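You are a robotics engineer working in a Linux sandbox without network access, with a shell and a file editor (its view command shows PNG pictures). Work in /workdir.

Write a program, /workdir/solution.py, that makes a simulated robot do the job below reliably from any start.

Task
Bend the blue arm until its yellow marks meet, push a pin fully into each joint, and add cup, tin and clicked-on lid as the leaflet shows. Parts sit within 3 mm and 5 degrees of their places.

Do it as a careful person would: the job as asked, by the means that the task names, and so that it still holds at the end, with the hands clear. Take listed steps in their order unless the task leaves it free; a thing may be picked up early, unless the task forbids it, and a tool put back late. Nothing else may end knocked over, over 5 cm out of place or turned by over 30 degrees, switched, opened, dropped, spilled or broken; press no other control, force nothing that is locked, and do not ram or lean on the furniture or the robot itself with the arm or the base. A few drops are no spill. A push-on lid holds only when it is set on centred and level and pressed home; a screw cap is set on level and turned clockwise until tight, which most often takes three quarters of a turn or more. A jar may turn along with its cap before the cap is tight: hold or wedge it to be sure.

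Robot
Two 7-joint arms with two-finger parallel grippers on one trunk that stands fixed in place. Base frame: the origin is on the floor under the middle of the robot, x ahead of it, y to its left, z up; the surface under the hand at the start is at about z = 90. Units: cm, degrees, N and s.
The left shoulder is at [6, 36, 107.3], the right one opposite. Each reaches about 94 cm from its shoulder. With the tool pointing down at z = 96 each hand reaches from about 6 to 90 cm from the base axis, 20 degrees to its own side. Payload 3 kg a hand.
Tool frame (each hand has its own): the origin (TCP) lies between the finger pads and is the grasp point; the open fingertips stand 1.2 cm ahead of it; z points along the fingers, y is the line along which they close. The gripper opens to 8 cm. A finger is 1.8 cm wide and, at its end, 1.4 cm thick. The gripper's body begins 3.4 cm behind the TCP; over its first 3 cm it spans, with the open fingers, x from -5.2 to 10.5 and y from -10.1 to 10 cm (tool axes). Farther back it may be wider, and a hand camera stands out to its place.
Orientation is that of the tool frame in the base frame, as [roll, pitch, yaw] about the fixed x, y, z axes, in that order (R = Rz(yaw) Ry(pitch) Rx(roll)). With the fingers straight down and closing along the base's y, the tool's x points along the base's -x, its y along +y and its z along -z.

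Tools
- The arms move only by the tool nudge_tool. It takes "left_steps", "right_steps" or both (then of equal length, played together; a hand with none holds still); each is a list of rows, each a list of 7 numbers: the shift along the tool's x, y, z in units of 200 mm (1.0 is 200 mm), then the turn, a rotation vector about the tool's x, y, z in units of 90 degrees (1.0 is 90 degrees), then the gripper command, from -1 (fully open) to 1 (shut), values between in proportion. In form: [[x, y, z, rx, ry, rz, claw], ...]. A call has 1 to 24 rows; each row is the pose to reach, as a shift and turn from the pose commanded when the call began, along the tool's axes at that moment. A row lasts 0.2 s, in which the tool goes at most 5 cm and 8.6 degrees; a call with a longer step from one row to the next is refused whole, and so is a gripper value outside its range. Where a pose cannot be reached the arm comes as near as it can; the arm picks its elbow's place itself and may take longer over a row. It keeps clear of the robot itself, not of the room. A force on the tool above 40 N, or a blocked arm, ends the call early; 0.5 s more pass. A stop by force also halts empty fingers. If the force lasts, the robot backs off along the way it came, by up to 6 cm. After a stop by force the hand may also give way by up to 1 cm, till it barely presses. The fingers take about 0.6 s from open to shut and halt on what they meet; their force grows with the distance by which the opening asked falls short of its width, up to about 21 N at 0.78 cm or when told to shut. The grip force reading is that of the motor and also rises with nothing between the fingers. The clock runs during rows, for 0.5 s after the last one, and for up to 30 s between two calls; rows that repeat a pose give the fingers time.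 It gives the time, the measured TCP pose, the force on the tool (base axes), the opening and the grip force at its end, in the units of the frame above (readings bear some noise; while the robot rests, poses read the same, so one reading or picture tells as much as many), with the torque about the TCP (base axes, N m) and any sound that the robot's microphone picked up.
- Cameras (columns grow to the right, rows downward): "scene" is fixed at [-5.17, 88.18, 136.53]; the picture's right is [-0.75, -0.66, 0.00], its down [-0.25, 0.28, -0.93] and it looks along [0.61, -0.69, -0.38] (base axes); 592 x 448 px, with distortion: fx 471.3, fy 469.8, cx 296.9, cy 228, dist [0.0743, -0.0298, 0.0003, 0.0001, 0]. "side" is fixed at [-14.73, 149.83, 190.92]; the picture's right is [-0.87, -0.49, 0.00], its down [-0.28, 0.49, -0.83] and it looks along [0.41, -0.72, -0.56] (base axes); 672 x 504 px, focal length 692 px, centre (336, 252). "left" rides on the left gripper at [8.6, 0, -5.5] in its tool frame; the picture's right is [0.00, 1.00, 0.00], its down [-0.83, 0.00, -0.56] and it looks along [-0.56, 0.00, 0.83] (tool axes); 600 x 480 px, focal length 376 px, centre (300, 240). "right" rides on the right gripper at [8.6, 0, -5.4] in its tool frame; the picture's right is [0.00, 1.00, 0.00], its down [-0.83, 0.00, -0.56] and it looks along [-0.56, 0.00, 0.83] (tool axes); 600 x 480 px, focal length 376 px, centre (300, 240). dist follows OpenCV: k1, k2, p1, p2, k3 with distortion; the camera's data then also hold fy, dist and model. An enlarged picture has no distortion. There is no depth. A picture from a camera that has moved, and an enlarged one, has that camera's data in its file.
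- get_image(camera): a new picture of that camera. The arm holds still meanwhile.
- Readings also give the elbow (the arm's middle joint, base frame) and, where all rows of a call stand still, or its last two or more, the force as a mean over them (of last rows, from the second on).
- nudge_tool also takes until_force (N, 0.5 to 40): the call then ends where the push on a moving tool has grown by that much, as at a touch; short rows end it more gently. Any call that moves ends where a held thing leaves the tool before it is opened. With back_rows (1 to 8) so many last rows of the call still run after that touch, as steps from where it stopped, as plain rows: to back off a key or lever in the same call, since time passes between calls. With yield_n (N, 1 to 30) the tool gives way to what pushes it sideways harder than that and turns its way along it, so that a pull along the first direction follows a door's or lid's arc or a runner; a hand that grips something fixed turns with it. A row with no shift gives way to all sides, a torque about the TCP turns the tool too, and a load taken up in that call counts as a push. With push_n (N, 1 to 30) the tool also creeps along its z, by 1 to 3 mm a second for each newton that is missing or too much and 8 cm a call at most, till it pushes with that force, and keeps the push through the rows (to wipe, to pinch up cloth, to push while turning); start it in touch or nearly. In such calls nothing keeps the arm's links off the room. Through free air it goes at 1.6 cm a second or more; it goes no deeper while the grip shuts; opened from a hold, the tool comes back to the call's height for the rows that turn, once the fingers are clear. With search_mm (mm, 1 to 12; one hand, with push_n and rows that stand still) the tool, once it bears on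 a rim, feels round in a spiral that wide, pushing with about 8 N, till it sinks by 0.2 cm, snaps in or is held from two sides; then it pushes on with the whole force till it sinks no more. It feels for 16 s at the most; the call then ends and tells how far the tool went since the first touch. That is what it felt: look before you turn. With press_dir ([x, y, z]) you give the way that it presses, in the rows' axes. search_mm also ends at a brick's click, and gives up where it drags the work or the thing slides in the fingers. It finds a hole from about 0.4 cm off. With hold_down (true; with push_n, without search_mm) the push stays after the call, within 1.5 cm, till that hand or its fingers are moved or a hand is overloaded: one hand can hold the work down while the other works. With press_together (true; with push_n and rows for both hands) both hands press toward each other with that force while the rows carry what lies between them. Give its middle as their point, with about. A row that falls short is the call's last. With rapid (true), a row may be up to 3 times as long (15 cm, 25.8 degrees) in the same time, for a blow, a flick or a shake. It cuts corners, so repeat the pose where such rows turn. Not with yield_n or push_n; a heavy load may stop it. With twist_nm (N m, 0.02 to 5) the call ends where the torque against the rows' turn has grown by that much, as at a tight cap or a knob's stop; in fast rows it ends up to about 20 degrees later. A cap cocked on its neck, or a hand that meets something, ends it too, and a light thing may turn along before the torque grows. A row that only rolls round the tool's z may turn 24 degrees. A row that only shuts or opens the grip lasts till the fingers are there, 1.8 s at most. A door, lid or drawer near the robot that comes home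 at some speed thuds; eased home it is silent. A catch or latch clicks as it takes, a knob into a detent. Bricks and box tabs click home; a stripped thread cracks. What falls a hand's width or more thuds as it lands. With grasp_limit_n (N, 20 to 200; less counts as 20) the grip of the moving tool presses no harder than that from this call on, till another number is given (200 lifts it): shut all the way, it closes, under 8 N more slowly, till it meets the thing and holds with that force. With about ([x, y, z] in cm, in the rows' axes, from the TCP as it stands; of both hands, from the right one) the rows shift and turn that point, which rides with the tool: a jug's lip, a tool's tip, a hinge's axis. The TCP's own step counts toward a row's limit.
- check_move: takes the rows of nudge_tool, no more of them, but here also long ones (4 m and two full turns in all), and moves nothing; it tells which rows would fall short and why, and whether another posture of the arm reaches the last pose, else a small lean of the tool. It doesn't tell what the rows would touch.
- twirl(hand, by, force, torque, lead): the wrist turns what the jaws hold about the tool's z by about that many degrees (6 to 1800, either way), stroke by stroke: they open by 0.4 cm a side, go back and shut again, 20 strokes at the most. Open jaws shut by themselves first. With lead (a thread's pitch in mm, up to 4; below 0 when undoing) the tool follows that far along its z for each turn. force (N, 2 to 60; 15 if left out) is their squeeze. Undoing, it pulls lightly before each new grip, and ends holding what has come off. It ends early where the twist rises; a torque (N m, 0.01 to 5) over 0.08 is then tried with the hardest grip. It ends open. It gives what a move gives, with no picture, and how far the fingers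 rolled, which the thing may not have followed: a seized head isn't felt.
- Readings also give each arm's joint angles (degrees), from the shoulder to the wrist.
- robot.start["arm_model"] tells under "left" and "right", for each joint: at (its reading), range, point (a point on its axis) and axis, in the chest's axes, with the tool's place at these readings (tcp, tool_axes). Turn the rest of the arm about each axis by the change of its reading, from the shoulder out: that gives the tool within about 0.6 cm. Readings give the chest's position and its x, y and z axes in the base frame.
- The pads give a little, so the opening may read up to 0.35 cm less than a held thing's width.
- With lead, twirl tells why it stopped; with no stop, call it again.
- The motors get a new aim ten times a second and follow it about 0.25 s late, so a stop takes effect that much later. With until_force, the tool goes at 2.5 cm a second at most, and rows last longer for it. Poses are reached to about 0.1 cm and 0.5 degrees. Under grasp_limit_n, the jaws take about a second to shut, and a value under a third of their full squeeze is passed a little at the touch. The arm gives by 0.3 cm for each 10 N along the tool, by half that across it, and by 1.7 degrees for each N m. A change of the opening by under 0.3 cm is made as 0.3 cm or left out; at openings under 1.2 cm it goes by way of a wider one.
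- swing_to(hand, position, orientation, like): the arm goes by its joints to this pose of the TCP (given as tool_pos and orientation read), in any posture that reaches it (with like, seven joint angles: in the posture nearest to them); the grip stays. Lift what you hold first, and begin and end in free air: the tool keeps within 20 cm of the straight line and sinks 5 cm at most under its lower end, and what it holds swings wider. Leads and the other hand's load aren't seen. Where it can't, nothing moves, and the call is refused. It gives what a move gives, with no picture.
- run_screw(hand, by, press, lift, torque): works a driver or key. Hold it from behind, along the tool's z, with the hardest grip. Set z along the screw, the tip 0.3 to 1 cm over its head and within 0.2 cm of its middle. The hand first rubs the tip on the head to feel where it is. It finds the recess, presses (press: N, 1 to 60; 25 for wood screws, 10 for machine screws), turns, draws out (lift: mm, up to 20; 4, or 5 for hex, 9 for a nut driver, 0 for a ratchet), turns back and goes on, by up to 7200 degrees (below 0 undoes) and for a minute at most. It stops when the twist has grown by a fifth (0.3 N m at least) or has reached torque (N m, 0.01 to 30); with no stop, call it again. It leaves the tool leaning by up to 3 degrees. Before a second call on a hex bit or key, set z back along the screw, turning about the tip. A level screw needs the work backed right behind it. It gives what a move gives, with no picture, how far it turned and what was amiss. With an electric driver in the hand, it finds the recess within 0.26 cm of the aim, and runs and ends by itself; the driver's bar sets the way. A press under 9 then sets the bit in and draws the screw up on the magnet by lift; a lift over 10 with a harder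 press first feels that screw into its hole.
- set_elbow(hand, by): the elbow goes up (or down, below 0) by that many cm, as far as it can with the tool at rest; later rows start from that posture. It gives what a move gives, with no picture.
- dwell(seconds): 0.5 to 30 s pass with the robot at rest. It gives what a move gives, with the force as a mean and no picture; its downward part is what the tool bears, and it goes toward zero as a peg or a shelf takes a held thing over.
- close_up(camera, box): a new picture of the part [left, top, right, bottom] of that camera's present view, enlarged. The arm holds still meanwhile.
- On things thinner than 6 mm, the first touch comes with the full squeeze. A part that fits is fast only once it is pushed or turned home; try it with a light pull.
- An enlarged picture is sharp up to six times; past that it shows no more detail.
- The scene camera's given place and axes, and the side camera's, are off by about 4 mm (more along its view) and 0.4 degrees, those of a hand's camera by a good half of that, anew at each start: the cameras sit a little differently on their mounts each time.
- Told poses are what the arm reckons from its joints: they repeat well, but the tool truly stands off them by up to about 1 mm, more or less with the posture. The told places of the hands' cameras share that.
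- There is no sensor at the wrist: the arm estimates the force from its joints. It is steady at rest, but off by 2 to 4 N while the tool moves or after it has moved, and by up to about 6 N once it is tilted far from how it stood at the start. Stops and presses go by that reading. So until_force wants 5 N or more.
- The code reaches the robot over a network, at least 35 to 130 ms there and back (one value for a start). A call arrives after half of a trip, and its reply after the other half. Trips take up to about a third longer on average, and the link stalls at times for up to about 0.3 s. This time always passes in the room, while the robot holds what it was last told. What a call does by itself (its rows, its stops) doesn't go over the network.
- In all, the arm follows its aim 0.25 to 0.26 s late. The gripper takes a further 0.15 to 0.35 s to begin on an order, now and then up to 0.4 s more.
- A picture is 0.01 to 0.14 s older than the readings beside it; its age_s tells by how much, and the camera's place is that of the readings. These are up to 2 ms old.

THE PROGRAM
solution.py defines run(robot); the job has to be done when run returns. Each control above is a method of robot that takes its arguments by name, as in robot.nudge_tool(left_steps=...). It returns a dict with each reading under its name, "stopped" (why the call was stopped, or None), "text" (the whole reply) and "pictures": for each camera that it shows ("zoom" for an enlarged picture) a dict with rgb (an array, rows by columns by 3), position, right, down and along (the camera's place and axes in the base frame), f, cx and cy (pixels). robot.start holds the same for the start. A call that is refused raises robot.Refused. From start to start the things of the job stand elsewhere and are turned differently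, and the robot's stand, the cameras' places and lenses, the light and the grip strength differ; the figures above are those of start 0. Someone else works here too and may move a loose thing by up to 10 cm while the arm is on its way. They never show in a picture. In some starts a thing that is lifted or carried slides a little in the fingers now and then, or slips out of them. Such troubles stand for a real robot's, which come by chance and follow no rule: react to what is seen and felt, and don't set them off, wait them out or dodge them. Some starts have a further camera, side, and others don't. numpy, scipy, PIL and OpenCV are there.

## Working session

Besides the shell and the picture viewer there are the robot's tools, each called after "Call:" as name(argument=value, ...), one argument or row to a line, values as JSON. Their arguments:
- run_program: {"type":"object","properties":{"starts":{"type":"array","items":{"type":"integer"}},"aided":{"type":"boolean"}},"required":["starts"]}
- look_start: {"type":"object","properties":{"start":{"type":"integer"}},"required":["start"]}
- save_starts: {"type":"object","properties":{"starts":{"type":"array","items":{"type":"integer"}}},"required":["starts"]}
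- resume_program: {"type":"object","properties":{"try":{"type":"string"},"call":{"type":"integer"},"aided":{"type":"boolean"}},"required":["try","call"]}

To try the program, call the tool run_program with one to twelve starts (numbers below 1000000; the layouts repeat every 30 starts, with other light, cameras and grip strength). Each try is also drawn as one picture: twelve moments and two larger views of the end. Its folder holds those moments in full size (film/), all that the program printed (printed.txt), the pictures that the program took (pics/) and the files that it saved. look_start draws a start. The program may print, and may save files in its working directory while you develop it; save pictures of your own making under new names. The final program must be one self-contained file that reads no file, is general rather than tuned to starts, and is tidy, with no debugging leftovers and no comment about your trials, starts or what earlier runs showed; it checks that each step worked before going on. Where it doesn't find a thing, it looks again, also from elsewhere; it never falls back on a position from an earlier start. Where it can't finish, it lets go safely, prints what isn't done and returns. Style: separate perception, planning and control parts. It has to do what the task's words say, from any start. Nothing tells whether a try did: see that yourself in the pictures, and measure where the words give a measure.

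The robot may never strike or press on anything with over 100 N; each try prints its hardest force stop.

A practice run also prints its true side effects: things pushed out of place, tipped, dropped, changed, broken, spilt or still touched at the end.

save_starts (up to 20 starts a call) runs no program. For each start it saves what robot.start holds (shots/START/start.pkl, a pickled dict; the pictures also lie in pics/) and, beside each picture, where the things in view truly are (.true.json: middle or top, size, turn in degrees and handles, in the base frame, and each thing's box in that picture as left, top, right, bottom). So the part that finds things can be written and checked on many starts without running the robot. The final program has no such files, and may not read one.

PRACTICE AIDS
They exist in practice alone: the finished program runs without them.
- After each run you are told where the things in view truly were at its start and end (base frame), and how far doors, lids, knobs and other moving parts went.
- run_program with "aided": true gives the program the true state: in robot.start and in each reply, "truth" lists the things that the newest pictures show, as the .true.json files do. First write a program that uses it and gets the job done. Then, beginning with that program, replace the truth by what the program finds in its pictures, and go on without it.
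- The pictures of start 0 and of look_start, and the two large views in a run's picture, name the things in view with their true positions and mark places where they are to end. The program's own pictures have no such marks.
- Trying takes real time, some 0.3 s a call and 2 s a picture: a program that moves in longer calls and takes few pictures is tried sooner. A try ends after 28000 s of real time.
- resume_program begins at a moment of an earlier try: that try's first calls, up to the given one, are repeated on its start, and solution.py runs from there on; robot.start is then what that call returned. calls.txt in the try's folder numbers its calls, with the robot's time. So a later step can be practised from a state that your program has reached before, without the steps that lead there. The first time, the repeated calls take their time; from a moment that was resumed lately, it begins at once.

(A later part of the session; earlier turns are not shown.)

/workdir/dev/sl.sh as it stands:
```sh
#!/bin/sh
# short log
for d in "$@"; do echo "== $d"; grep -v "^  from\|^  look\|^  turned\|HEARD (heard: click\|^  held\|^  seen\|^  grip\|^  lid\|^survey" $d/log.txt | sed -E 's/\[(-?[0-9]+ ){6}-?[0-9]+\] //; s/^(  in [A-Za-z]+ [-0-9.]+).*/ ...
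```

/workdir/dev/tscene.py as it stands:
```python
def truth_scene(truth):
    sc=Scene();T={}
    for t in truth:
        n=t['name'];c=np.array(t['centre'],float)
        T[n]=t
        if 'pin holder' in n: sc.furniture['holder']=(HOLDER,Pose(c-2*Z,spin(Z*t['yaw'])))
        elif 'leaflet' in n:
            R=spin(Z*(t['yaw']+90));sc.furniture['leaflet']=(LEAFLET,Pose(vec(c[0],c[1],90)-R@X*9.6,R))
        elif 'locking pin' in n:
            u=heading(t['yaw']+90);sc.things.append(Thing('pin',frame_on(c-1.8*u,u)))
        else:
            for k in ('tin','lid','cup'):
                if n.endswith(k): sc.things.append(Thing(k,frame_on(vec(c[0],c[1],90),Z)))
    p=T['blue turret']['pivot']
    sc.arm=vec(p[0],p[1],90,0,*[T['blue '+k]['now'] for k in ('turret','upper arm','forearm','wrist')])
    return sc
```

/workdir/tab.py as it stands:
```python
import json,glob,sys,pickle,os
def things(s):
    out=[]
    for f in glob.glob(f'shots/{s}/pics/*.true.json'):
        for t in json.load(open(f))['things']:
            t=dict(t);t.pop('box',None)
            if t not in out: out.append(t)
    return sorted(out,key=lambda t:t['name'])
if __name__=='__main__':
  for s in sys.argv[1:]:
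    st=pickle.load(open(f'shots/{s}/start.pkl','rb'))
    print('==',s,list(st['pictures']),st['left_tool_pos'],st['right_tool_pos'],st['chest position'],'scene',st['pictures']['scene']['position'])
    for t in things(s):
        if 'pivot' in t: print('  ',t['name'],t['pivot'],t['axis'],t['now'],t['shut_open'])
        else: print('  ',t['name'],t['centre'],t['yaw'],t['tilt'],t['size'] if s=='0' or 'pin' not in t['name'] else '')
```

```bash
cd /workdir && cat src/a_geometry.py src/b_shapes.py
```

```text
"""Pose the blue training arm, pin its joints, and add tin, lid and cup.

Parts of this file: geometry, shapes, perception, planning, control, the job.
Lengths are in cm, angles in degrees, forces in N, all in the robot's base frame.
"""
import collections
import contextlib
import copy
import itertools
import math

import cv2
import numpy as np
from scipy.linalg import block_diag
from scipy.spatial.transform import Rotation

# --------------------------------------------------------------------------
# Geometry
# --------------------------------------------------------------------------

X, Y, Z = np.eye(3)
HANDS = ("left", "right")
SIDE = {"left": 1.0, "right": -1.0}
OTHER = {"left": "right", "right": "left"}
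TABLE = 90.0


def vec(*values):
    return np.array(values, float)


def unit(v):
    v = np.asarray(v, float)
    return v / np.maximum(np.linalg.norm(v, axis=-1, keepdims=True), 1e-12)


def polar(degrees):
    return vec(math.cos(math.radians(degrees)), math.sin(math.radians(degrees)))


def heading(degrees):
    return np.append(polar(degrees), 0.0)


def azimuth(v):
    return math.degrees(math.atan2(v[1], v[0]))


def angle_between(a, b):
    return math.degrees(math.acos(float(np.clip(unit(a) @ unit(b), -1, 1))))


def spin(degrees):
    """Rotation matrix of a rotation vector that is given in degrees."""
    return cv2.Rodrigues(np.radians(np.asarray(degrees, float)))[0]


def spin_of(matrix):
    return np.degrees(Rotation.from_matrix(matrix).as_rotvec())


def axes(z, x):
    """Axes with the given z, and with x as near to the given one as can be."""
    z = unit(z)
    x = unit(x - z * (x @ z))
    return np.column_stack([x, np.cross(z, x), z])


def axes_along(z):
    return axes(z, X if abs(unit(z)[0]) < 0.8 else Y)


class Pose:
    """A place p and axes R."""

    def __init__(self, p=(0, 0, 0), R=None):
        self.p = np.array(p, float)
        self.R = np.eye(3) if R is None else R

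    def __matmul__(self, other):
        return Pose(self.p + self.R @ other.p, self.R @ other.R)

    def __call__(self, points):
        return np.asarray(points, float) @ self.R.T + self.p

    def inverse(self):
        return Pose(-self.R.T @ self.p, self.R.T)

    def shifted(self, by):
        return Pose(self.p + by, self.R)

    def backed(self, by):
        return self.shifted(-by * self.z)

    def distance(self, other):
        """Length and angle between two poses."""
        return np.linalg.norm(other.p - self.p), np.linalg.norm(spin_of(self.R.T @ other.R))

    def line_to(self, other, step, turn):
        """Evenly spaced poses up to the other one, without this one."""
        length, angle = self.distance(other)
        n = max(1, math.ceil(length / step), math.ceil(angle / turn))
        twist = spin_of(self.R.T @ other.R)
        return [Pose(self.p + (other.p - self.p) * i / n, self.R @ spin(twist * i / n))
                for i in range(1, n + 1)]

    @property
    def z(self):
        return self.R[:, 2]


def small_pose(six):
    return Pose(six[:3], spin(six[3:6]))


class Solid:
    """A convex body through parallel loops with the same number of corners.

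    tint weighs the logarithms of red, green and blue so that the body stands out from what
    lies behind it; it is zero for bare metal and None where the outline is of no use.
    """

    def __init__(self, loops, tint=None, creases=False):
        loops = np.array(loops)
        self.corners, self.numbers = loops.reshape(-1, 3), np.arange(loops.size // 3).reshape(loops.shape[:2])
        self.tint, self.creases = tint, creases
        self.middle = self.corners.mean(0)
        first, n = loops[0], loops.shape[1]
        cap = np.cross(first[n // 3] - first[0], first[2 * n // 3] - first[0])
        sides = np.cross(np.roll(loops[:-1], -1, 1) - loops[:-1], loops[1:] - loops[:-1])
        normals = unit(np.vstack([sides.reshape(-1, 3), cap, cap]))
        anchors = np.vstack([self.corners[:-n], first[0], loops[-1, 0]])
        self.normals = normals * np.sign(((anchors - self.middle) * normals).sum(1))[:, None]
        self.offsets = (self.normals * anchors).sum(1)

    def clearance(self, points):
        """A lower bound of each point's distance from the body; negative inside."""
        return (points @ self.normals.T - self.offsets).max(-1)

    def hit(self, eye, rays):
        """How many ray lengths from the eye each ray meets the body; inf where it does not."""
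        slope = rays @ self.normals.T
        room = self.offsets - self.normals @ eye
        t = room / np.where(np.abs(slope) < 1e-9, 1e-9, slope)
        enter = np.where(slope < 0, t, -np.inf).max(1)
        leave = np.where(slope >= 0, t, np.inf).min(1)
        return np.where((enter < leave) & (enter > 0), enter, np.inf)

    def edges(self, eye):
        """Pairs of corner numbers for the edges that an eye sees as outline or crease."""
        numbers, n = self.numbers, self.numbers.shape[1]
        facing = self.normals @ eye > self.offsets
        sides = facing[:-2].reshape(-1, n)
        faces = np.vstack([np.full(n, facing[-2]), sides, np.full(n, facing[-1])])
        round_shown = (faces[:-1] | faces[1:]) if self.creases else (faces[:-1] != faces[1:])
        return np.vstack([np.dstack([numbers[:-1], numbers[1:]])[sides != np.roll(sides, 1, 1)],
                          np.dstack([numbers, np.roll(numbers, -1, 1)])[round_shown]])


class Decal:
    """A flat patch on a surface: a mark, a cap or a hole."""

    def __init__(self, loop, normal, tint):
        self.corners, self.normal, self.tint = loop, normal, tint
        self.middle = loop.mean(0)

    def edges(self, eye):
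        here = np.arange(len(self.corners))
        facing = unit(eye - self.middle) @ self.normal > 0.3
        return np.column_stack([here, np.roll(here, -1)])[:len(here) if facing else 0]


def circle(radius, centre=(0, 0), n=40):
    a = np.arange(n) * 2 * np.pi / n
    return np.column_stack([np.cos(a), np.sin(a)]) * radius + centre


def rounded(discs, n=48):
    """The outline of the hull of discs, each (u, v, radius)."""
    a = (np.arange(n) + 0.5) * 2 * np.pi / n
    ways = np.column_stack([np.cos(a), np.sin(a)])
    discs = np.asarray(discs, float)
    outer = discs[(ways @ discs[:, :2].T + discs[:, 2]).argmax(1)]
    return outer[:, :2] + ways * outer[:, 2:]


def rectangle(u0, u1, v0, v1):
    return vec((u0, v0), (u1, v0), (u1, v1), (u0, v1))


def dash(degrees, inner, outer, width, centre=(0, 0)):
    c, s = polar(degrees)
    return rectangle(inner, outer, -width / 2, width / 2) @ vec((c, s), (-s, c)) + centre


def at_x(loop, x):
    return np.column_stack([np.full(len(loop), x), loop])


def at_z(loop, z):
    return np.column_stack([loop, np.full(len(loop), z)])


def slab_x(loop, x0, x1, tint=None):
    return Solid([at_x(loop, x0), at_x(loop, x1)], tint)


def slab_z(loop, z0, z1, tint=None):
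    return Solid([at_z(loop, z0), at_z(loop, z1)], tint)


def box(x0, x1, y0, y1, z0, z1, tint=None):
    return slab_z(rectangle(x0, x1, y0, y1), z0, z1, tint)


def lathe(profile, tint=None, creases=False, centre=(0, 0), n=32):
    """A round body about z; its profile lists (z, radius)."""
    return Solid([at_z(circle(radius, centre, n), z) for z, radius in profile], tint, creases)


def drum(z0, z1, radius, tint=None, creases=False, centre=(0, 0), n=40):
    return lathe(((z0, radius), (z1, radius)), tint, creases, centre, n)

# --------------------------------------------------------------------------
# Shapes of the parts and of the robot's hand
# --------------------------------------------------------------------------

BLUE = (-0.5, -0.5, 1.0)
NOT_BLUE = (0.5, 0.5, -1.0)
HOLE = (0.0, 0.0, -1.0)
DARK = (-0.33, -0.33, -0.33)
LIGHT = (0.33, 0.33, 0.33)
METAL = (0.0, 0.0, 0.0)
RED = (1.0, -0.5, -0.5)
ORANGE = (1.0, 0.0, -1.0)

# The blue arm, drawn with its marks together. Its frame stands on the table under the turret's
# axis, x runs along the three level joints, and the arm reaches toward -y.
JOINTS = ("turret", "shoulder", "elbow", "wrist")
# How far a pinned level joint gives under a load.
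PLAY = 3.9
JOINT_RANGES = ((-45, 60), (-30, 45), (-90, 15), (-45, 75))
PLATE = (-9.0, 8.5, -17.5, 9.0)
PLATE_TOP, BASE_TOP, TURRET_TOP = 0.75, 3.8, 5.0
SHOULDER = vec(0, 10.5)
ELBOW = 17 * polar(110)
WRIST = 14 * polar(235)
FRONT = (-2.15, -0.38)
BACK = (-0.13, 1.9)
WRIST_RING = vec(-1.25, -6.7, 0.58)
CUP_RING = vec(-5.8, -13.5, 1.35)
# For each joint: the link that has the mouth of its pin's hole, the mouth, and the way in.
HOLES = (
    (1, np.append(5.52 * polar(121.9), TURRET_TOP), -Z),
    (2, np.append(FRONT[0], 1.9 * polar(80)), X),
    (2, np.append(FRONT[0], ELBOW + 1.9 * polar(70)), X),
    (4, np.append(FRONT[0], 1.9 * polar(90)), X),
)


def blue_arm_links():
    """Solids and decals of base, turret, upper arm, forearm and wrist, each in its own frame."""
    def face_mark(degrees, inner, outer, centre, x):
        return Decal(at_x(dash(degrees, inner, outer, 0.36, centre), x), -X, NOT_BLUE)

    def top_mark(inner, outer, z):
        return Decal(at_z(dash(195, inner, outer, 0.36), z), Z, NOT_BLUE)

    def cap(centre):
        return Decal(at_x(circle(0.86, centre, 20), FRONT[0] - 0.09), -X, NOT_BLUE)

    def hole(joint):
        _, mouth, way = HOLES[joint]
        return Decal(Pose(mouth, axes_along(way))(at_z(circle(0.33, n=12), 0)), -way, HOLE)

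    def motor(centre):
        return slab_x(circle(2.3, centre, 16), BACK[1], 3.5)

    origin, r = vec(0, 0), 1.25
    plate = [(x, y, r) for x in (PLATE[0] + r, PLATE[1] - r) for y in (PLATE[2] + r, PLATE[3] - r)]
    c, s = polar(235)
    cover = rectangle(4.15, 10.3, 3.0, 4.5) @ vec((c, s), (s, -c))
    base = [slab_z(rounded(plate, 16), 0, PLATE_TOP, DARK), drum(PLATE_TOP, BASE_TOP, 7.47, BLUE),
            top_mark(6.67, 7.43, BASE_TOP), drum(PLATE_TOP, CUP_RING[2], 2.42, centre=CUP_RING[:2], n=16)]
    turret = [drum(BASE_TOP, TURRET_TOP, 6.58, BLUE),
              slab_x(rounded([(*SHOULDER, 3.57), (-2.9, TURRET_TOP, 0.1), (2.9, TURRET_TOP, 0.1)]), *BACK, BLUE),
              motor(SHOULDER), top_mark(5.36, 6.56, TURRET_TOP), hole(0),
              face_mark(10, 2.85, 3.52, SHOULDER, BACK[0])]
    upper = [slab_x(rounded([(0, 0, 2.8), (*ELBOW, 2.56)]), *FRONT, BLUE), cap(origin), cap(ELBOW), hole(1), hole(2),
             face_mark(10, 1.78, 2.62, origin, FRONT[0]), face_mark(125, 1.57, 2.41, ELBOW, FRONT[0])]
    forearm = [slab_x(rounded([(0, 0, 3.28), (*WRIST, 3.18)]), *BACK, BLUE), slab_x(cover, 0.3, 1.6, BLUE),
               motor(origin), motor(WRIST),
               face_mark(125, 2.54, 3.17, origin, BACK[0]), face_mark(40, 2.51, 3.12, WRIST, BACK[0])]
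    wrist = [slab_x(rounded([(0, 0, 2.51), (-3.18, 0, 0.99)]), *FRONT, BLUE), cap(origin), hole(3),
             face_mark(40, 1.56, 2.41, origin, FRONT[0]),
             drum(-WRIST_RING[2], WRIST_RING[2], 2.56, METAL, True, WRIST_RING[:2], 24)]
    return base, turret, upper, forearm, wrist


LINKS = blue_arm_links()


def link_poses(values):
    """Frames of the five links for values (x, y, z, yaw, and the four joint angles)."""
    poses = [Pose(values[:3], spin(Z * values[3]))]
    for pivot, axis, angle in zip((vec(0, 0), SHOULDER, ELBOW, WRIST), (Z, X, X, X), values[4:8]):
        poses.append(poses[-1] @ Pose(np.append(0, pivot), spin(axis * angle)))
    return poses


def with_angle(values, joint, angle):
    values = np.array(values, float)
    values[4 + joint] = angle
    return values


def blue_arm(values, links=5):
    return [(item, pose) for items, pose in zip(LINKS[:links], link_poses(values)) for item in items]


# A pin's frame lies in the middle of its head, with z toward the tip. Tin, lid and cup have
# their frames in the middle of the foot, with z up.
HEAD_RADIUS, HEAD_HALF, SHAFT_RADIUS, PIN_TIP = 0.8, 0.9, 0.3, 4.5
SHAFT = PIN_TIP - HEAD_HALF
TIN_FLANGE, TIN_TOP, LID_FOOT, LID_TOP, CUP_TOP = 4.08, 7.0, 6.2, 3.4, 5.25
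PARTS = {
    "pin": [lathe(((-HEAD_HALF, 0.68), (-0.78, HEAD_RADIUS), (0.78, HEAD_RADIUS), (HEAD_HALF, 0.68)), RED, n=24),
            lathe(((HEAD_HALF, SHAFT_RADIUS), (PIN_TIP - 0.3, SHAFT_RADIUS), (PIN_TIP, 0.15)), METAL, n=12)],
    "tin": [lathe(((0, 1.7), (TIN_FLANGE, 2.0)), METAL), drum(TIN_FLANGE, 4.35, 2.35, METAL, n=32),
            drum(4.35, TIN_TOP, 2.0, METAL, n=32), Decal(at_z(circle(1.9, n=32), TIN_TOP), Z, DARK)],
    "lid": [drum(0, 1.22, 2.35, METAL, True, n=32), lathe(((1.22, 2.35), (2.0, 0.88))),
            lathe(((2.0, 0.88), (LID_TOP - 0.12, 0.88), (LID_TOP, 0.76)), METAL, n=24)],
    "cup": [lathe(((0, 1.78), (CUP_TOP, 2.54)), ORANGE)],
}
# Spheres along each part's axis, as (z, radius), that stand for it while it is carried.
BULK = {"pin": ((-0.3, 0.9), (0.3, 0.9), (1.6, 0.4), (2.4, 0.4), (3.3, 0.4), (4.2, 0.4)),
        "tin": ((1.4, 2.0), (4.2, 2.4), (5.6, 2.2)), "lid": ((1.0, 2.4), (2.6, 1.1)),
        "cup": ((1.5, 2.2), (4.0, 2.7))}

HOLDER = box(-8.5, 8.5, -2.5, 2.5, 0, 4, DARK)
# The leaflet's frame lies in the middle of its lower edge, with x leading behind it.
LEAFLET_WIDTH, LEAFLET_RISE = 42.0, vec(13.5, 0, 26.5)
LEAFLET = Solid([at_z(rectangle(-1, 20, -23, 23), 0), at_z(rectangle(12.5, 15.5, -23, 23), 27)])


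def frame_on(place, axis):
    """A frame for a round thing, with x up where the thing lies."""
    return Pose(place, axes(axis, X if abs(axis[2]) > 0.75 else Z))


class Thing:
    """A part, and the view in which it was last seen. One that fills a slot rides on a link of the blue arm."""

    def __init__(self, kind, pose, view=None):
        self.kind, self.pose, self.view = kind, pose, view
        self.slot = self.link = self.seat = None
        self.sure, self.confirmed = True, False

    def placed(self, pose=None):
        return [(item, pose or self.pose) for item in PARTS[self.kind]]

    def solids(self, pose):
        return [(item, pose) for item in PARTS[self.kind] if isinstance(item, Solid)]

    def skin(self):
        return corners_of(self.placed())[::5]

    def bulk(self):
        return np.array([(*self.pose(Z * z), radius) for z, radius in BULK[self.kind]])

    @property
    def middle(self):
        return self.bulk()[:, :3].mean(0)


class Scene:
    """What is known of the things on the table."""

    def __init__(self):
        self.arm = None
        self.things = []
        self.furniture = {}

    def loose(self, kind):
        return [thing for thing in self.things if thing.kind == kind and thing.link is None]

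    def riders(self):
        return [thing for thing in self.things if thing.link is not None]

    def filled(self, slot):
        return any(thing.slot == slot for thing in self.things)

    def attach(self, thing, slot, link):
        thing.slot, thing.link, thing.confirmed = slot, link, False
        thing.seat = link_poses(self.arm)[link].inverse() @ thing.pose

    def lose(self, thing):
        thing.slot, thing.link, thing.sure = None, None, False

    def set_arm(self, values):
        self.arm = np.array(values, float)
        for thing in self.riders():
            thing.pose = link_poses(self.arm)[thing.link] @ thing.seat

    def floor_at(self, spot):
        """The height of the table, or of the blue arm's plate, under a spot."""
        x, y, _ = link_poses(self.arm)[0].inverse()(spot)
        return TABLE + PLATE_TOP * (PLATE[0] < x < PLATE[1] and PLATE[2] < y < PLATE[3])

    def assembly(self, arm, links=5):
        """The first links of the blue arm with the parts that ride on them, for given values."""
        frames = link_poses(arm)
        return blue_arm(arm, links) + [part for thing in self.riders() if thing.link < links
                                       for part in thing.placed(frames[thing.link] @ thing.seat)]

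    def solids(self, without=(), arm=None, links=5):
        """All placed solids but those of some loose things, with the blue arm as it is or as given."""
        placed = self.assembly(self.arm if arm is None else arm, links) + list(self.furniture.values())
        placed += [part for thing in self.things if thing.link is None and thing not in without for part in thing.placed()]
        return [(item, pose) for item, pose in placed if isinstance(item, Solid)]


# Where a hand's camera is meant to sit in the tool's frame.
CAMERA = Pose((8.6, 0, -5.45), axes(vec(-0.563, 0, 0.826), Y))


# A finger's pad in the tool's x and z: the centre and radius of its rounded corners, and where it begins.
PAD_CORNER, PAD_ROUND, PAD_BACK, PAD_THICKNESS = vec(0.41, 0, 0.73), 0.47, -0.55, 1.42


def fingertip(way):
    """The point of the shut fingers that leads when they move along a direction in the tool's frame."""
    return PAD_CORNER * (np.sign(way[0].round(3)), 0, 1) + PAD_ROUND * unit(way * (1, 0, 1))


def finger_solids(gap, margin=0.0):
    """The two fingers in the tool's frame."""
    x, _, z = PAD_CORNER
    pad = rounded([(side * u, v, radius + margin) for side in (1, -1)
                   for u, v, radius in ((x, z, PAD_ROUND), (x + PAD_ROUND - 0.02, PAD_BACK + 0.02, 0.02))], 24)
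    solids = []
    for sign in (1, -1):
        def section(half, inner, outer, z):
            span = sorted((sign * (gap / 2 + inner - margin), sign * (gap / 2 + outer + margin)))
            return at_z(rectangle(-half - margin, half + margin, *span), z)
        solids += [Solid([np.insert(pad, 1, sign * (gap / 2 + y), 1) for y in (-margin / 3, PAD_THICKNESS + margin)], METAL),
                   Solid([section(1.0, 0.8, 1.6, PAD_BACK + 0.1), section(1.1, 1.0, 2.8, -2.4)]),
                   Solid([section(1.1, 1.0, 2.8, -2.4), section(1.1, 1.0, 2.8, -3.6)])]
    return solids
```

```bash
cd /workdir && sh dev/sl.sh runs/023_start6 | cut -c1-600 | head -30; cat runs/023_start6/printed.txt | tail -30; grep -n "shove" runs/023_start6/log.txt | head; cat dev/tq.py dev/env.py dev/gen.py
```

```text
== runs/023_start6
bend 0 left bend 1 left bend 2 right bend 3 right bend 3 right
pick pin [42.40 0.20 90.80] right 0.73 [-0.97 -0.00 0.26] 1.60 (0 0) place pin 1.93 (225 1 1.00) [60.63 3.25 95.90] in False 0.04 pressed True 0.06
pick pin [38.84 17.97 90.80] right 1.05 [-0.97 -0.00 0.26] 1.60 (0 0) place pin 2.35 (315 0 1.50) [60.50 -1.11 102.36] in False -0.01 pressed True 0.22
pick pin [47.40 -11.63 90.80] right 1.30 [-1.00 -0.00 -0.00] 1.60 (0 0) place pin 1.94 (30 0 1.00) [60.51 -6.61 118.21] in False -0.00 pressed True -0.03
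shove pin [74.01 1.38 90.80] left 7.19 [4.67 -5.22 0.00] 8.00 [-0.17 -0.62 -0.77] shoved False [5.05 -5.67 0.02] [3.60 2.10 0.20]
shove pin [80.04 -0.61 90.80] left 3.96 [-2.64 6.48 0.00] 0.00 [0.24 -0.24 -0.94] SETBACK the hand met something at the pin
shove pin [80.04 -0.59 90.80] left 4.05 [-2.59 6.50 0.00] 0.00 [0.17 -0.30 -0.94] SETBACK the hand met something at the pin
shove pin [80.02 -0.59 90.80] left 4.01 [-2.58 6.51 0.00] 0.00 [0.17 -0.30 -0.94] SETBACK the hand met something at the pin
shove pin [80.05 -0.62 90.80] left 4.19 [-2.64 6.48 0.00] 0.00 [0.17 -0.30 -0.94] SETBACK the hand met something at the pin
shove pin [80.06 -0.61 90.80] left 4.26 [-2.64 6.48 0.00] 0.00 [0.17 -0.30 -0.94] SETBACK the hand met something at the pin
shove pin [80.04 -0.59 90.80] left 4.10 [-2.64 6.48 0.00] 0.00 [0.17 -0.30 -0.94] SETBACK the hand met something at the pin
shove pin [80.04 -0.62 90.80] left 4.04 [-2.59 6.50 0.00] 0.00 [0.17 -0.30 -0.94] SETBACK the hand met something at the pin
shove pin [80.05 -0.59 90.80] left 4.13 [-2.65 6.48 0.00] 0.00 [0.24 -0.24 -0.94] SETBACK the hand met something at the pin
shove pin [80.07 -0.63 90.80] left 4.24 [-2.68 6.47 0.00] 0.00 [0.17 -0.30 -0.94] SETBACK the hand met something at the pin
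shove pin [80.02 -0.62 90.80] left 4.03 [-2.59 6.50 0.00] 0.00 [0.17 -0.30 -0.94] SETBACK the hand met something at the pin
shove pin [80.03 -0.61 90.80] left 3.99 [-2.61 6.50 0.00] 0.00 [0.17 -0.30 -0.94] SETBACK the hand met something at the pin
Wrist pin: the hand met something at the pin.
Wrist pin: the hand met something at the pin.
Wrist pin: the hand met something at the pin.
Wrist pin: the hand met something at the pin.
Wrist pin: the hand met something at the pin.
Wrist pin: the hand met something at the pin.
Wrist pin: the hand met something at the pin.
Wrist pin: the hand met something at the pin.
Wrist pin: the hand met something at the pin.
Wrist pin: the hand met something at the pin.
Wrist pin: the hand met something at the pin.
Not done: wrist pin, tin, lid, cup.
92:shove pin [74.01 1.38 90.80] left [14 36 5 75 40 72 -191] 7.19 [4.67 -5.22 0.00] 8.00 [-0.17 -0.62 -0.77]
94:  shoved False [5.05 -5.67 0.02] [3.60 2.10 0.20]
99:shove pin [80.04 -0.61 90.80] left [2 65 57 49 -49 64 86] 3.96 [-2.64 6.48 0.00] 0.00 [0.24 -0.24 -0.94]
104:shove pin [80.04 -0.59 90.80] left [11 60 33 44 -19 64 61] 4.05 [-2.59 6.50 0.00] 0.00 [0.17 -0.30 -0.94]
109:shove pin [80.02 -0.59 90.80] left [10 61 37 44 -23 64 63] 4.01 [-2.58 6.51 0.00] 0.00 [0.17 -0.30 -0.94]
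114:shove pin [80.05 -0.62 90.80] left [13 59 28 44 -14 63 60] 4.19 [-2.64 6.48 0.00] 0.00 [0.17 -0.30 -0.94]
120:shove pin [80.06 -0.61 90.80] left [15 58 22 45 -9 62 58] 4.26 [-2.64 6.48 0.00] 0.00 [0.17 -0.30 -0.94]
125:shove pin [80.04 -0.59 90.80] left [9 61 38 44 -24 64 62] 4.10 [-2.64 6.48 0.00] 0.00 [0.17 -0.30 -0.94]
130:shove pin [80.04 -0.62 90.80] left [11 60 34 45 -19 63 61] 4.04 [-2.59 6.50 0.00] 0.00 [0.17 -0.30 -0.94]
135:shove pin [80.05 -0.59 90.80] left [11 57 33 50 -25 60 80] 4.13 [-2.65 6.48 0.00] 0.00 [0.24 -0.24 -0.94]
from gen import *
from tab import things
exec(open('/workdir/dev/tscene.py').read())
pl,post=setup('6');sc=truth_scene(things('6'));sc.arm[4:]=0
top=link_poses(sc.arm)[3](vec(0.9,0,0));print('elbow of blue',top)
for q in ([2,65,57,49,-49,64,86],[11,60,33,44,-19,64,61],[14,36,5,75,40,72,-191]):
    q=np.array([q],float);c=pl.chains['left'];b=pl.bodies['left'];P=c.tool(q)
    for dz in (0,4,7.5,10):
        q2,ok=c.solve((P.p-dz*Z)[None],P.R[None],q,4);sp=b.at(q2)[0][0]
        R,p=c.frames(q2);L=R[0,4].T@(top-p[0,4]);w=c.points[4];ahead=c.axes[4]*np.sign(c.axes[4]@(w-c.points[3]));side=c.axes[5]
        print(dz,q2[0].round(0),'slack',pl.arm_slack('left',q2,post('left'),sc.solids()).round(1),clearance(sp[b.near:b.far,None],sc.solids(),20.).round(0),'top in forearm: back %.1f side %.1f third %.1f'%(-(L-w)@ahead,(L-w)@side,(L-w)@np.cross(ahead,side)))
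from util import *
import pickle
for f in sorted(glob.glob('/workdir/src/*.py')): exec(compile(open(f).read(),f,'exec'))
def start(s): return pickle.load(open(f'/workdir/shots/{s}/start.pkl','rb'))
def chains(s):
    st=start(s);ch=Pose(st['chest position'],np.array(st['chest axes']).T)
    return {h:Chain(st['arm_model'][h],ch) for h in HANDS}
CAMR=np.column_stack([[0,1,0],unit([-0.8265,0,-0.5629]),unit([-0.5629,0,0.8265])])
def mkview(f,hand='right',gap=8):
    d=load(f);v=View(d,hand,None,gap);v.tool=v.told@Pose((8.6,0,-5.45),CAMR).inverse();v.name=f;return v
def draw(e,agree=None,k=1):
    im=np.clip(255*(e.view.rgb/255)**0.7,0,255).astype(np.uint8);im=cv2.resize(im,None,fx=k,fy=k,interpolation=cv2.INTER_CUBIC)
    for i,p in enumerate(e.pixels):
        c=(0,255,0) if agree is not None and agree[i] else (255,0,0)
        cv2.circle(im,tuple(int(round(a*16)) for a in (p+.5)*k-.5),12,c,-1,cv2.LINE_AA,4)
    return Image.fromarray(im)
from env import *
import time
os.chdir('/workdir')
def layout(rng,pins=4,vessels=True):
    sc=Scene();b=vec(rng.choice([58.5,63.5]),rng.choice([-1.5,3.5,8.5,13.5,18.5,23.5]),90)
    sc.arm=vec(*b,0,30,30,-60,45)
    sc.furniture['holder']=(HOLDER,Pose(b+vec(-3.5,22.5,0),spin(Z*90)))
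    R=spin(Z*rng.uniform(-9,14));c=b+vec(rng.uniform(19,31),rng.uniform(15,30),0)
    sc.furniture['leaflet']=(LEAFLET,Pose(c-R@X*9.6,R))
    for k in ('tin','lid','cup') if vessels else ():
        while True:
            p=b+vec(rng.uniform(-25,10),rng.uniform(-58,-28),0)
            if p[1]>-59 and all(np.linalg.norm(p-t.pose.p)>8 for t in sc.things): break
        sc.things.append(Thing(k,frame_on(p,Z)))
    for i in range(pins): sc.things.append(rpin(rng,sc))
    return sc
def rpin(rng,sc,xr=(-26,12),yr=(-24,42)):
    while True:
        u=heading(rng.uniform(0,360));c=sc.arm[:3]+vec(rng.uniform(*xr),rng.uniform(*yr),0.8)
        t=Thing('pin',frame_on(c-1.8*u,u))
        if clearance(t.bulk(),sc.solids())>0 and all(np.linalg.norm(c-o.middle)>5 for o in sc.things): return t
def setup(s='1'):
    pl=Planner(start(s));D=np.diag([-1.,1,-1]);park={}
    for h in HANDS:
        c=pl.chains[h];P=Pose((34,52*SIDE[h],130),D);park[h]=c.solve(P.p[None],P.R[None],c.at[None],40)[0][0]
    return pl,(lambda h:park)
```

```bash
cd /workdir && cat src/c_edges.py src/d_find.py src/d_parts.py
```

```text
# --------------------------------------------------------------------------
# Perception: pictures, and fitting shapes to the edges in them
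# --------------------------------------------------------------------------


class View:
    """A picture of a hand's camera, with the tool's pose and the fingers' opening."""

    def __init__(self, picture, hand, tool, gap):
        self.hand, self.tool, self.gap = hand, tool, gap
        self.rgb = picture["rgb"].astype(np.float32)
        self.f = float(picture["f"])
        self.centre = vec(picture["cx"] - 0.5, picture["cy"] - 0.5)
        self.size = vec(self.rgb.shape[1], self.rgb.shape[0])
        told = np.column_stack([picture["right"], picture["down"], picture["along"]])
        self.told = Pose(picture["position"], Rotation.from_matrix(told).as_matrix())
        self.camera = self.told

    def project(self, points, camera=None):
        camera = camera or self.camera
        local = (np.asarray(points) - camera.p) @ camera.R
        return self.f * local[..., :2] / np.maximum(local[..., 2:], 0.1) + self.centre

    def rays(self, pixels):
        flat = (np.asarray(pixels, float) - self.centre) / self.f
        return np.concatenate([flat, np.ones(flat.shape[:-1] + (1,))], -1) @ self.camera.R.T

    def on_level(self, pixels, height):
        rays = self.rays(pixels)
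        return self.camera.p + rays * (height - self.camera.p[2]) / np.minimum(rays[..., 2:], -1e-3)

    def inside(self, pixels, margin=2):
        return ((pixels > margin) & (pixels < self.size - 1 - margin)).all(-1)

    def sample(self, pixels, image=None):
        """The image at an array of pixels of shape (m, n, 2)."""
        grid = np.ascontiguousarray(pixels, np.float32)
        return cv2.remap(self.rgb if image is None else image, grid, None, cv2.INTER_LINEAR,
                         borderMode=cv2.BORDER_REPLICATE)

    def fingers(self):
        return [] if self.gap is None else [(solid, self.tool) for solid in finger_solids(self.gap, 0.15)]

    def mask(self, placed):
        """The pixels that the fingers and the placed solids cover."""
        covered = np.zeros(self.rgb.shape[:2], np.uint8)
        for item, pose in self.fingers() + list(placed):
            corners = pose(item.corners)
            if ((corners - self.camera.p) @ self.camera.z).max() > 1:
                outline = cv2.convexHull(np.clip(self.project(corners), -3e4, 3e4).round().astype(np.int32))
                cv2.fillConvexPoly(covered, outline, 1)
        return cv2.dilate(covered, np.ones((3, 3))) > 0

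    def at(self, image, points):
        """The image's values at an array of points of shape (m, n, 3); NaN outside the picture."""
        pixels = self.project(points)
        return np.where(self.inside(pixels, 0), self.sample(pixels, image), np.nan)

    def sees(self, points, others=()):
        """Which points lie in the picture and are hidden neither by fingers nor by the others."""
        rays = points - self.camera.p
        depth = first_hit(self.fingers() + list(others), self.camera.p, rays)[0]
        return self.inside(self.project(points)) & (depth > 1 - 0.2 / np.linalg.norm(rays, axis=1))

    def shows(self, thing, others, share):
        """Whether all of a thing lies in the picture, and that share of it in plain sight."""
        skin = thing.skin()
        return self.inside(self.project(skin)).all() and self.sees(skin, others).mean() > share


def tinted(rgb, tint):
    return np.log(rgb + 8.0) @ np.asarray(tint, np.float32)


def first_hit(placed, eye, rays):
    """For each ray, how far along it the first of the placed solids is, and that one's number."""
    depth = np.full((len(placed) + 1, len(rays)), np.inf)
    for i, (item, pose) in enumerate(placed):
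        if isinstance(item, Solid):
            depth[i] = item.hit((eye - pose.p) @ pose.R, rays @ pose.R)
    return depth.min(0), depth.argmin(0)


def corners_of(placed):
    return np.vstack([pose(item.corners) for item, pose in placed])


class Edges:
    """Points on the edges of placed shapes that a view should show, and where it does show them."""

    def __init__(self, view, placed, others=(), spacing=0.4):
        self.view = view
        eye = view.camera.p
        ends, share, owner, first = [], [], [], 0
        for i, (item, pose) in enumerate(placed):
            if item.tint is not None:
                pairs = item.edges((eye - pose.p) @ pose.R)
                length = np.linalg.norm(item.corners[pairs[:, 0]] - item.corners[pairs[:, 1]], axis=1)
                count = np.ceil(length / (spacing if isinstance(item, Solid) else spacing / 2)).astype(int)
                ends.append(np.repeat(pairs, count, 0) + first)
                share += [(np.arange(c) + 0.5) / c for c in count]
                owner.append(np.full(count.sum(), i))
            first += len(item.corners)
        self.ends, self.owner = np.vstack(ends), np.concatenate(owner)
        self.share = np.concatenate(share + [np.zeros(0)])[:, None]
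        corners = corners_of(placed)
        self.pixels = view.project(self.points(corners))
        along = unit(view.project(corners[self.ends[:, 1]]) - view.project(corners[self.ends[:, 0]]))
        normals = np.column_stack([along[:, 1], -along[:, 0]])
        middles = view.project(np.array([pose(item.middle) for item, pose in placed]))[self.owner]
        self.normals = normals * np.sign((normals * (self.pixels - middles)).sum(1))[:, None]
        self.tints = np.array([item.tint or METAL for item, _ in placed], np.float32)[self.owner]
        self.depth = (self.points(corners) - eye) @ view.camera.z
        self.keep(view.inside(self.pixels, 4) & (self.depth > 3))
        self.keep(view.sees(self.points(corners), list(placed) + list(others)))
        beyond = view.rays(self.pixels + self.normals * (0.08 * view.f / self.depth)[:, None])
        blockers = list(placed) + view.fingers()
        depth, behind = first_hit(blockers, eye, beyond)
        kinds = [item.tint for item, _ in placed] + [None] * len(view.fingers())
        alike = np.array([isinstance(placed[o][0], Solid) and not placed[o][0].creases
                          and kinds[o] == kinds[b] for o, b in zip(self.owner, behind)], bool)
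        self.keep(np.isinf(depth) | (~alike & (depth > self.depth - 0.5)))
        self.found = np.zeros(len(self.pixels), bool)
        self.seen = self.pixels

    def keep(self, chosen):
        for name in ("ends", "share", "owner", "pixels", "normals", "tints", "depth"):
            setattr(self, name, getattr(self, name)[chosen])

    def points(self, corners):
        return corners[self.ends[:, 0]] * (1 - self.share) + corners[self.ends[:, 1]] * self.share

    def search(self, reach):
        """Look for each edge up to reach (cm) to either side of where it is expected."""
        if not len(self.pixels):
            return self
        view = self.view
        span = max(2.5, reach * view.f / np.median(self.depth))
        step = max(0.5, span / 24)
        pad = max(3, round(2.0 * max(1.0, view.f / 800) / step))
        half = math.ceil(span / step) + pad
        offsets = np.arange(-half, half + 1) * step
        grid = self.pixels[:, None] + offsets[:, None] * self.normals[:, None]
        across = (self.normals @ vec((0, 1), (-1, 0)))[:, None]
        colours = sum(view.sample(grid + across * k) for k in (-1.5, -0.5, 0.5, 1.5)) / 4
        logs = np.log(colours + 8.0)
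        sums = np.cumsum(np.pad(logs, ((0, 0), (1, 0), (0, 0))), 1)
        k = np.arange(pad, len(offsets) - pad)
        jump = ((sums[:, k] - sums[:, k - pad]) - (sums[:, k + 1 + pad] - sums[:, k + 1])) / pad
        bare = ~self.tints.any(1)
        strength = np.where(bare[:, None], 1.5 * np.abs(jump).mean(2), np.einsum("mkc,mc->mk", jump, self.tints))
        score = np.sqrt(np.maximum(strength, 0)) * np.exp(-0.5 * (offsets[k] / (1.2 * span)) ** 2)
        best = score.argmax(1)
        rows = np.arange(len(best))
        window = colours[rows[:, None], k[best][:, None] + np.arange(-pad, pad + 1)]
        change = window[:, 0] - window[:, -1]
        slope = np.maximum(-np.einsum("mkc,mc->mk", np.diff(window, axis=1), change), 0) ** 2
        fine = (slope * (np.arange(-pad, pad) + 0.5)).sum(1) / np.maximum(slope.sum(1), 1e-9)
        self.found = (strength[rows, best] > 0.07) & (best > 0) & (best < len(k) - 1)
        self.seen = self.pixels + self.normals * (offsets[k[best]] + fine * step)[:, None]
        return self

    def misfit(self, corners, camera):
        """How far (cm) each edge point lies from the edge that was found for it."""
        off = ((self.view.project(self.points(corners), camera) - self.seen) * self.normals).sum(1)
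        return off * self.depth / self.view.f


class Fit:
    """The result of fit_edges: values, their covariance, and the share of edges that agree."""

    def __init__(self, values, covariance, edges, agree):
        self.values, self.covariance, self.edges, self.agree = values, covariance, edges, agree
        self.count = int(sum(a.sum() for a in agree))
        self.quality = self.count / max(1, sum(len(a) for a in agree))

    def by_group(self, sizes):
        """For consecutive groups of so many shapes: how many edge points show, and which share of them agrees."""
        group = np.repeat(np.arange(len(sizes)), sizes)[np.concatenate([edges.owner for edges in self.edges])]
        shown = np.bincount(group, minlength=len(sizes))
        return shown, np.bincount(group, np.concatenate(self.agree), len(sizes)) / np.maximum(shown, 1)


def fit_edges(views, shape, prior, covariance, reaches, camera=None, others=(), spacing=0.4, tolerance=0.06):
    """Move shape(values) until its edges lie on those in the views.

    camera(values, number) gives a view's camera where that is being estimated too.
    """
    values = np.array(prior, float)
    stiffness = np.linalg.inv(covariance)
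    camera = camera or (lambda _, i: views[i].camera)

    def misfits(v):
        corners = corners_of(shape(v))
        return [e.misfit(corners, camera(v, i)) for i, e in enumerate(edges)]

    for reach in reaches:
        for i, view in enumerate(views):
            view.camera = camera(values, i)
        edges = [Edges(view, shape(values), others, spacing).search(reach) for view in views]
        found = np.concatenate([e.found for e in edges])
        noise = np.concatenate([np.maximum(0.025, 0.4 * e.depth / e.view.f)
                                * math.sqrt(max(1.0, len(e.depth) / 30)) for e in edges])
        start = np.concatenate(misfits(values))
        slopes = np.column_stack([(np.concatenate(misfits(values + 1e-3 * d)) - start) / 1e-3
                                  for d in np.eye(len(values))])
        change = np.zeros(len(values))
        for scale in (1.0, 0.5, 0.3, 0.2, 0.2):
            off = start + slopes @ change
            weight = found / noise ** 2 / (1 + (off / max(0.04, scale * reach)) ** 2) ** 2
            normal = slopes.T @ (weight[:, None] * slopes) + stiffness
            change = -np.linalg.solve(normal, slopes.T @ (weight * start) + stiffness @ (values - prior))
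        values = values + change
    for i, view in enumerate(views):
        view.camera = camera(values, i)
    agree = [e.found & (np.abs(off) < np.maximum(tolerance, 0.9 * e.depth / e.view.f))
             for e, off in zip(edges, misfits(values))]
    return Fit(values, np.linalg.inv(normal), edges, agree)



# --------------------------------------------------------------------------
# Perception: finding the blue arm, the pin holder and the leaflet
# --------------------------------------------------------------------------

# The part of the table that is searched, and the size of a cell in its maps.
AREA_X, AREA_Y, CELL = (26.0, 95.0), (-75.0, 75.0), 0.5


def table_cells(height, cell=CELL):
    xs, ys = np.meshgrid(np.arange(*AREA_X, cell), np.arange(*AREA_Y, cell))
    return np.dstack([xs, ys, np.full(xs.shape, height)])


def blueness(view):
    return np.clip((tinted(view.rgb, BLUE) - 0.2) / 0.3, 0, 1)


def darkness(view):
    light = tinted(view.rgb, (0, 0, 1))
    return np.clip((np.percentile(light, 65) - light) / 0.8, 0, 1)


def hull(views, quality, height, hiders=()):
    """A map at some height of how much of a quality each cell has in the view that shows the least of it."""
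    maps = [view.at(np.where(view.mask(hiders), np.nan, quality(view)).astype(np.float32), table_cells(height))
            for view in views]
    return np.nan_to_num(np.fmin.reduce(maps), nan=0.3)


def standing_out(field, outline, turn):
    """For each cell, by how much the field is higher within an outline placed there than just outside."""
    half = math.ceil((np.linalg.norm(outline, axis=1).max() + 2) / CELL)
    inner = np.zeros((2 * half + 1,) * 2, np.uint8)
    corners = outline @ spin(Z * turn)[:2, :2].T / CELL + half
    cv2.fillConvexPoly(inner, (16 * corners).round().astype(np.int32), 1, shift=4)
    outer = cv2.dilate(inner, np.ones((7, 7))) - inner
    inner -= cv2.erode(inner, np.ones((9, 9)))
    return cv2.filter2D(field.astype(np.float32), -1, inner / inner.sum() - outer / outer.sum())


def best_cell(scores):
    """The score, place and turn of the best cell among maps for several turns."""
    turn = max(scores, key=lambda turn: scores[turn].max())
    return scores[turn].max(), table_cells(TABLE).reshape(-1, 3)[scores[turn].argmax()], turn


def find_base(views):
    """The place and yaw of the blue arm's base, or None."""
    disc = standing_out(hull(views, blueness, TABLE + BASE_TOP - 0.5), circle(7.4), 0)
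    plate = hull(views, darkness, TABLE + PLATE_TOP / 2)
    score, place, yaw = best_cell({turn: 2 * disc + standing_out(plate, rectangle(*PLATE), turn)
                                   for turn in range(-180, 180, 3)})
    return np.append(place, yaw) if score > 1.0 else None


def find_angle(views, values, joint, others):
    """A joint's angle, tried from all over its range. The joints before it have to be known."""
    def link(angle):
        frame = link_poses(with_angle(values, joint, angle[0]))[joint + 1]
        return [(item, frame) for item in LINKS[joint + 1]]

    hiders = blue_arm(values, joint + 1) + list(others)
    fits = [fit_edges(views, link, [angle], np.eye(1) * 8.0 ** 2, (1.2, 0.6, 0.3), None, hiders, 0.6, 0.15)
            for angle in np.arange(*JOINT_RANGES[joint], 8.0) + 4]
    return max(fits, key=lambda fit: fit.count * fit.quality).values[0]


def find_holder(views, others):
    dark = hull(views, darkness, TABLE + 3, others)
    score, place, turn = best_cell({turn: standing_out(dark, HOLDER.corners[:4, :2], turn)
                                    for turn in range(0, 180, 3)})
    return Pose(place, spin(Z * turn)) if score > 0.4 else None


def find_leaflet(views, others):
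    """The leaflet's frame, or None. Its print is the same in several views where they meet its face."""
    prints = []
    for view in views:
        light = tinted(view.rgb, (0.5, 0.5, 0))
        detail = cv2.GaussianBlur(light, (0, 0), 3) - cv2.GaussianBlur(light, (0, 0), 10)
        covered = cv2.dilate(view.mask(others).astype(np.uint8), np.ones((15, 15)))
        prints.append(np.where(covered, np.nan, np.clip(detail / 0.1, -1, 1)).astype(np.float32))
    across, window = np.arange(-90.0, 90.0), np.ones(round(LEAFLET_WIDTH))

    def face(plane):
        frame = Pose(vec(0, 20, TABLE) + plane[0] * heading(plane[1]), spin(Z * plane[1]))
        sheet = frame(np.linspace(0.02, 0.9, 22)[:, None, None] * LEAFLET_RISE + across[:, None] * Y)
        return frame, np.array([view.at(image, sheet) for view, image in zip(views, prints)])

    def likeness(plane):
        seen = np.nan_to_num(face(plane)[1])
        return np.convolve((seen.sum(0) ** 2 - (seen ** 2).sum(0)).mean(0), window, "same")

    plane = (0, 0)
    for distances, turns in ((np.arange(55, 100), range(-36, 37, 3)), ((-0.5, 0, 0.5), range(-2, 3))):
        plane = max(((plane[0] + d, plane[1] + t) for d in distances for t in turns),
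                    key=lambda plane: likeness(plane).max())
    alike, (frame, seen) = likeness(plane), face(plane)
    printed = np.nansum(np.abs(seen) - 0.35, (0, 1)) / np.maximum(20, np.isfinite(seen).sum((0, 1)))
    middle = np.where(alike > 0.6 * alike.max(), np.convolve(printed, window, "same"), -np.inf).argmax()
    return frame.shifted(frame.R[:, 1] * across[middle]) if alike.max() > 8 else None


# --------------------------------------------------------------------------
# Perception: finding the loose parts
# --------------------------------------------------------------------------

# How each part can come to rest: the rise of its axis, and the height of its frame.
RESTS = {"pin": ((0, HEAD_RADIUS), (90, HEAD_HALF)), "cup": ((90, 0), (8, 1.76), (-90, CUP_TOP)),
         "tin": ((90, 0), (9, 1.68), (-90, TIN_TOP), (-7, 2.85)), "lid": ((90, 0), (-35, 2.62), (-90, 3.3))}
# The point on each part's axis that catches the eye, and how far from it the eye may be caught.
EYE_CATCHER = {"pin": (0.0, 0.6), "cup": (2.8, 2.0), "tin": (4.0, 3.0), "lid": (1.5, 2.0)}
GRAIN = 0.15


def log_slopes(view, blur):
    """How the logarithms of the colours change along rows and columns, per blur pixels."""
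    logs = cv2.GaussianBlur(np.log(view.rgb + 8.0), (0, 0), 0.9 * blur)
    return [cv2.Sobel(logs, cv2.CV_32F, *order, scale=blur / 8) for order in ((1, 0), (0, 1))]


def eye_catchers(view, kind, others):
    """Pixels at which a part of some kind may be, the likeliest first."""
    scale = view.f * max(0.5, -view.camera.z[2]) / (view.camera.p[2] - TABLE)
    free = ~view.mask([part for part in others if part[0] is not LINKS[0][0]])
    reddish, yellowish = tinted(view.rgb, (1, -1, 0)), tinted(view.rgb, (0, 1, -1))
    if kind == "pin":
        cue = cv2.GaussianBlur(np.float32(free & (reddish > 0.65) & (yellowish < 0.4)), (0, 0), 0.5 * scale) / 0.3
    elif kind == "cup":
        cue = cv2.GaussianBlur(np.float32(free & (reddish > 0.25) & (yellowish > 0.5)), (0, 0), 1.8 * scale) / 0.2
    else:
        u, v = (np.tanh(slope.mean(2) / 0.08) * free for slope in log_slopes(view, max(1.0, GRAIN * scale)))
        uu, uv, vv = (cv2.GaussianBlur(product, (0, 0), 1.6 * scale) for product in (u * u, u * v, v * v))
        cue = ((uu + vv) / 2 - np.hypot((uu - vv) / 2, uv)) / 0.025
    rows, columns = np.nonzero((cue > 1) & (cue >= cv2.dilate(cue, np.ones((round(1.5 * scale),) * 2))) & free)
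    pixels = np.column_stack([columns, rows])[np.argsort(-cue[rows, columns])]
    spots = view.on_level(pixels, TABLE + 1)
    return pixels[(spots[:, 0] > AREA_X[0]) & (spots[:, 0] < AREA_X[1]) & (np.abs(spots[:, 1]) < AREA_Y[1])][:8]


def matching_poses(view, kind, pixel, rests, scene, others):
    """Resting poses of a part near a pixel, the one whose outline lies best on the picture's edges first."""
    along, reach = EYE_CATCHER[kind]
    floor = scene.floor_at(view.on_level(pixel, TABLE + 1.5))
    grain = max(1.0, GRAIN * view.f / ((view.on_level(pixel, floor + 1) - view.camera.p) @ view.camera.z))
    slopes = log_slopes(view, grain)
    steps = np.arange(-round(reach / GRAIN), round(reach / GRAIN) + 1) * grain
    shifts = np.array(list(itertools.product(steps, steps)))
    found = []
    for rise, height in rests:
        for turn in range(0, 360, 12) if abs(rise) < 90 else (0,):
            axis = heading(turn) * polar(rise)[0] + Z * polar(rise)[1]

            def pose_at(spot):
                return frame_on(view.on_level(spot, floor + height + along * axis[2]) - along * axis, axis)

            edges = Edges(view, Thing(kind, pose_at(pixel)).placed(), others, 0.5)
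            if len(edges.pixels) > 8:
                across = sum(view.sample(edges.pixels + shifts[:, None], slope) * edges.normals[:, i:i + 1]
                             for i, slope in enumerate(slopes))
                strength = np.where(edges.tints.any(1), -(across * edges.tints).sum(2), np.abs(across.mean(2)))
                scores = np.tanh(strength / 0.1).sum(1) / (len(edges.pixels) + 8)
                found.append((scores.max(), pose_at(pixel + shifts[scores.argmax()])))
    return [pose for _, pose in sorted(found, key=lambda match: -match[0])]


def distinct(poses):
    """Those of the poses whose axes differ well from all before them."""
    kept = []
    for pose in poses:
        if all(angle_between(pose.z, other.z) > 30 for other in kept):
            kept.append(pose)
    return kept


def fit_part(kind, guess, views, others, spread, frame=np.eye(3), reaches=(0.5, 0.25, 0.12), spacing=0.3):
    """A part's pose near a guess, and the fit. spread holds the shifts and turns to expect in a frame."""
    pivot = guess(Z * EYE_CATCHER[kind][0])

    def pose_of(values):
        turn = spin(frame @ values[3:])
        return Pose(pivot + frame @ values[:3] + turn @ (guess.p - pivot), turn @ guess.R)

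    fit = fit_edges(views, lambda values: Thing(kind, pose_of(values)).placed(), np.zeros(6),
                    np.diag(np.square(spread)), reaches, others=others, spacing=spacing, tolerance=0.07)
    return pose_of(fit.values), fit


def settled(kind, pose, scene):
    """The resting pose that is nearest to a pose. A part may lean where it lies on something."""
    rise = 90 - angle_between(pose.z, Z)
    rest, height = min(RESTS[kind], key=lambda rest: abs(rest[0] - rise))
    axis = pose.z if 5 < abs(rest - rise) < 20 else heading(azimuth(pose.z)) * polar(rest)[0] + Z * polar(rest)[1]
    return frame_on(np.append(pose.p[:2], scene.floor_at(pose.p) + height), axis)


def fit_resting(kind, guess, views, scene, others):
    spread = (0.6, 0.6, 0.02) + ((0.2, 0.2, 0.2) if abs(guess.z[2]) > 0.95 else (1.5, 1.5, 15))
    pose, fit = fit_part(kind, settled(kind, guess, scene), views, others, spread)
    return settled(kind, pose, scene), fit
```

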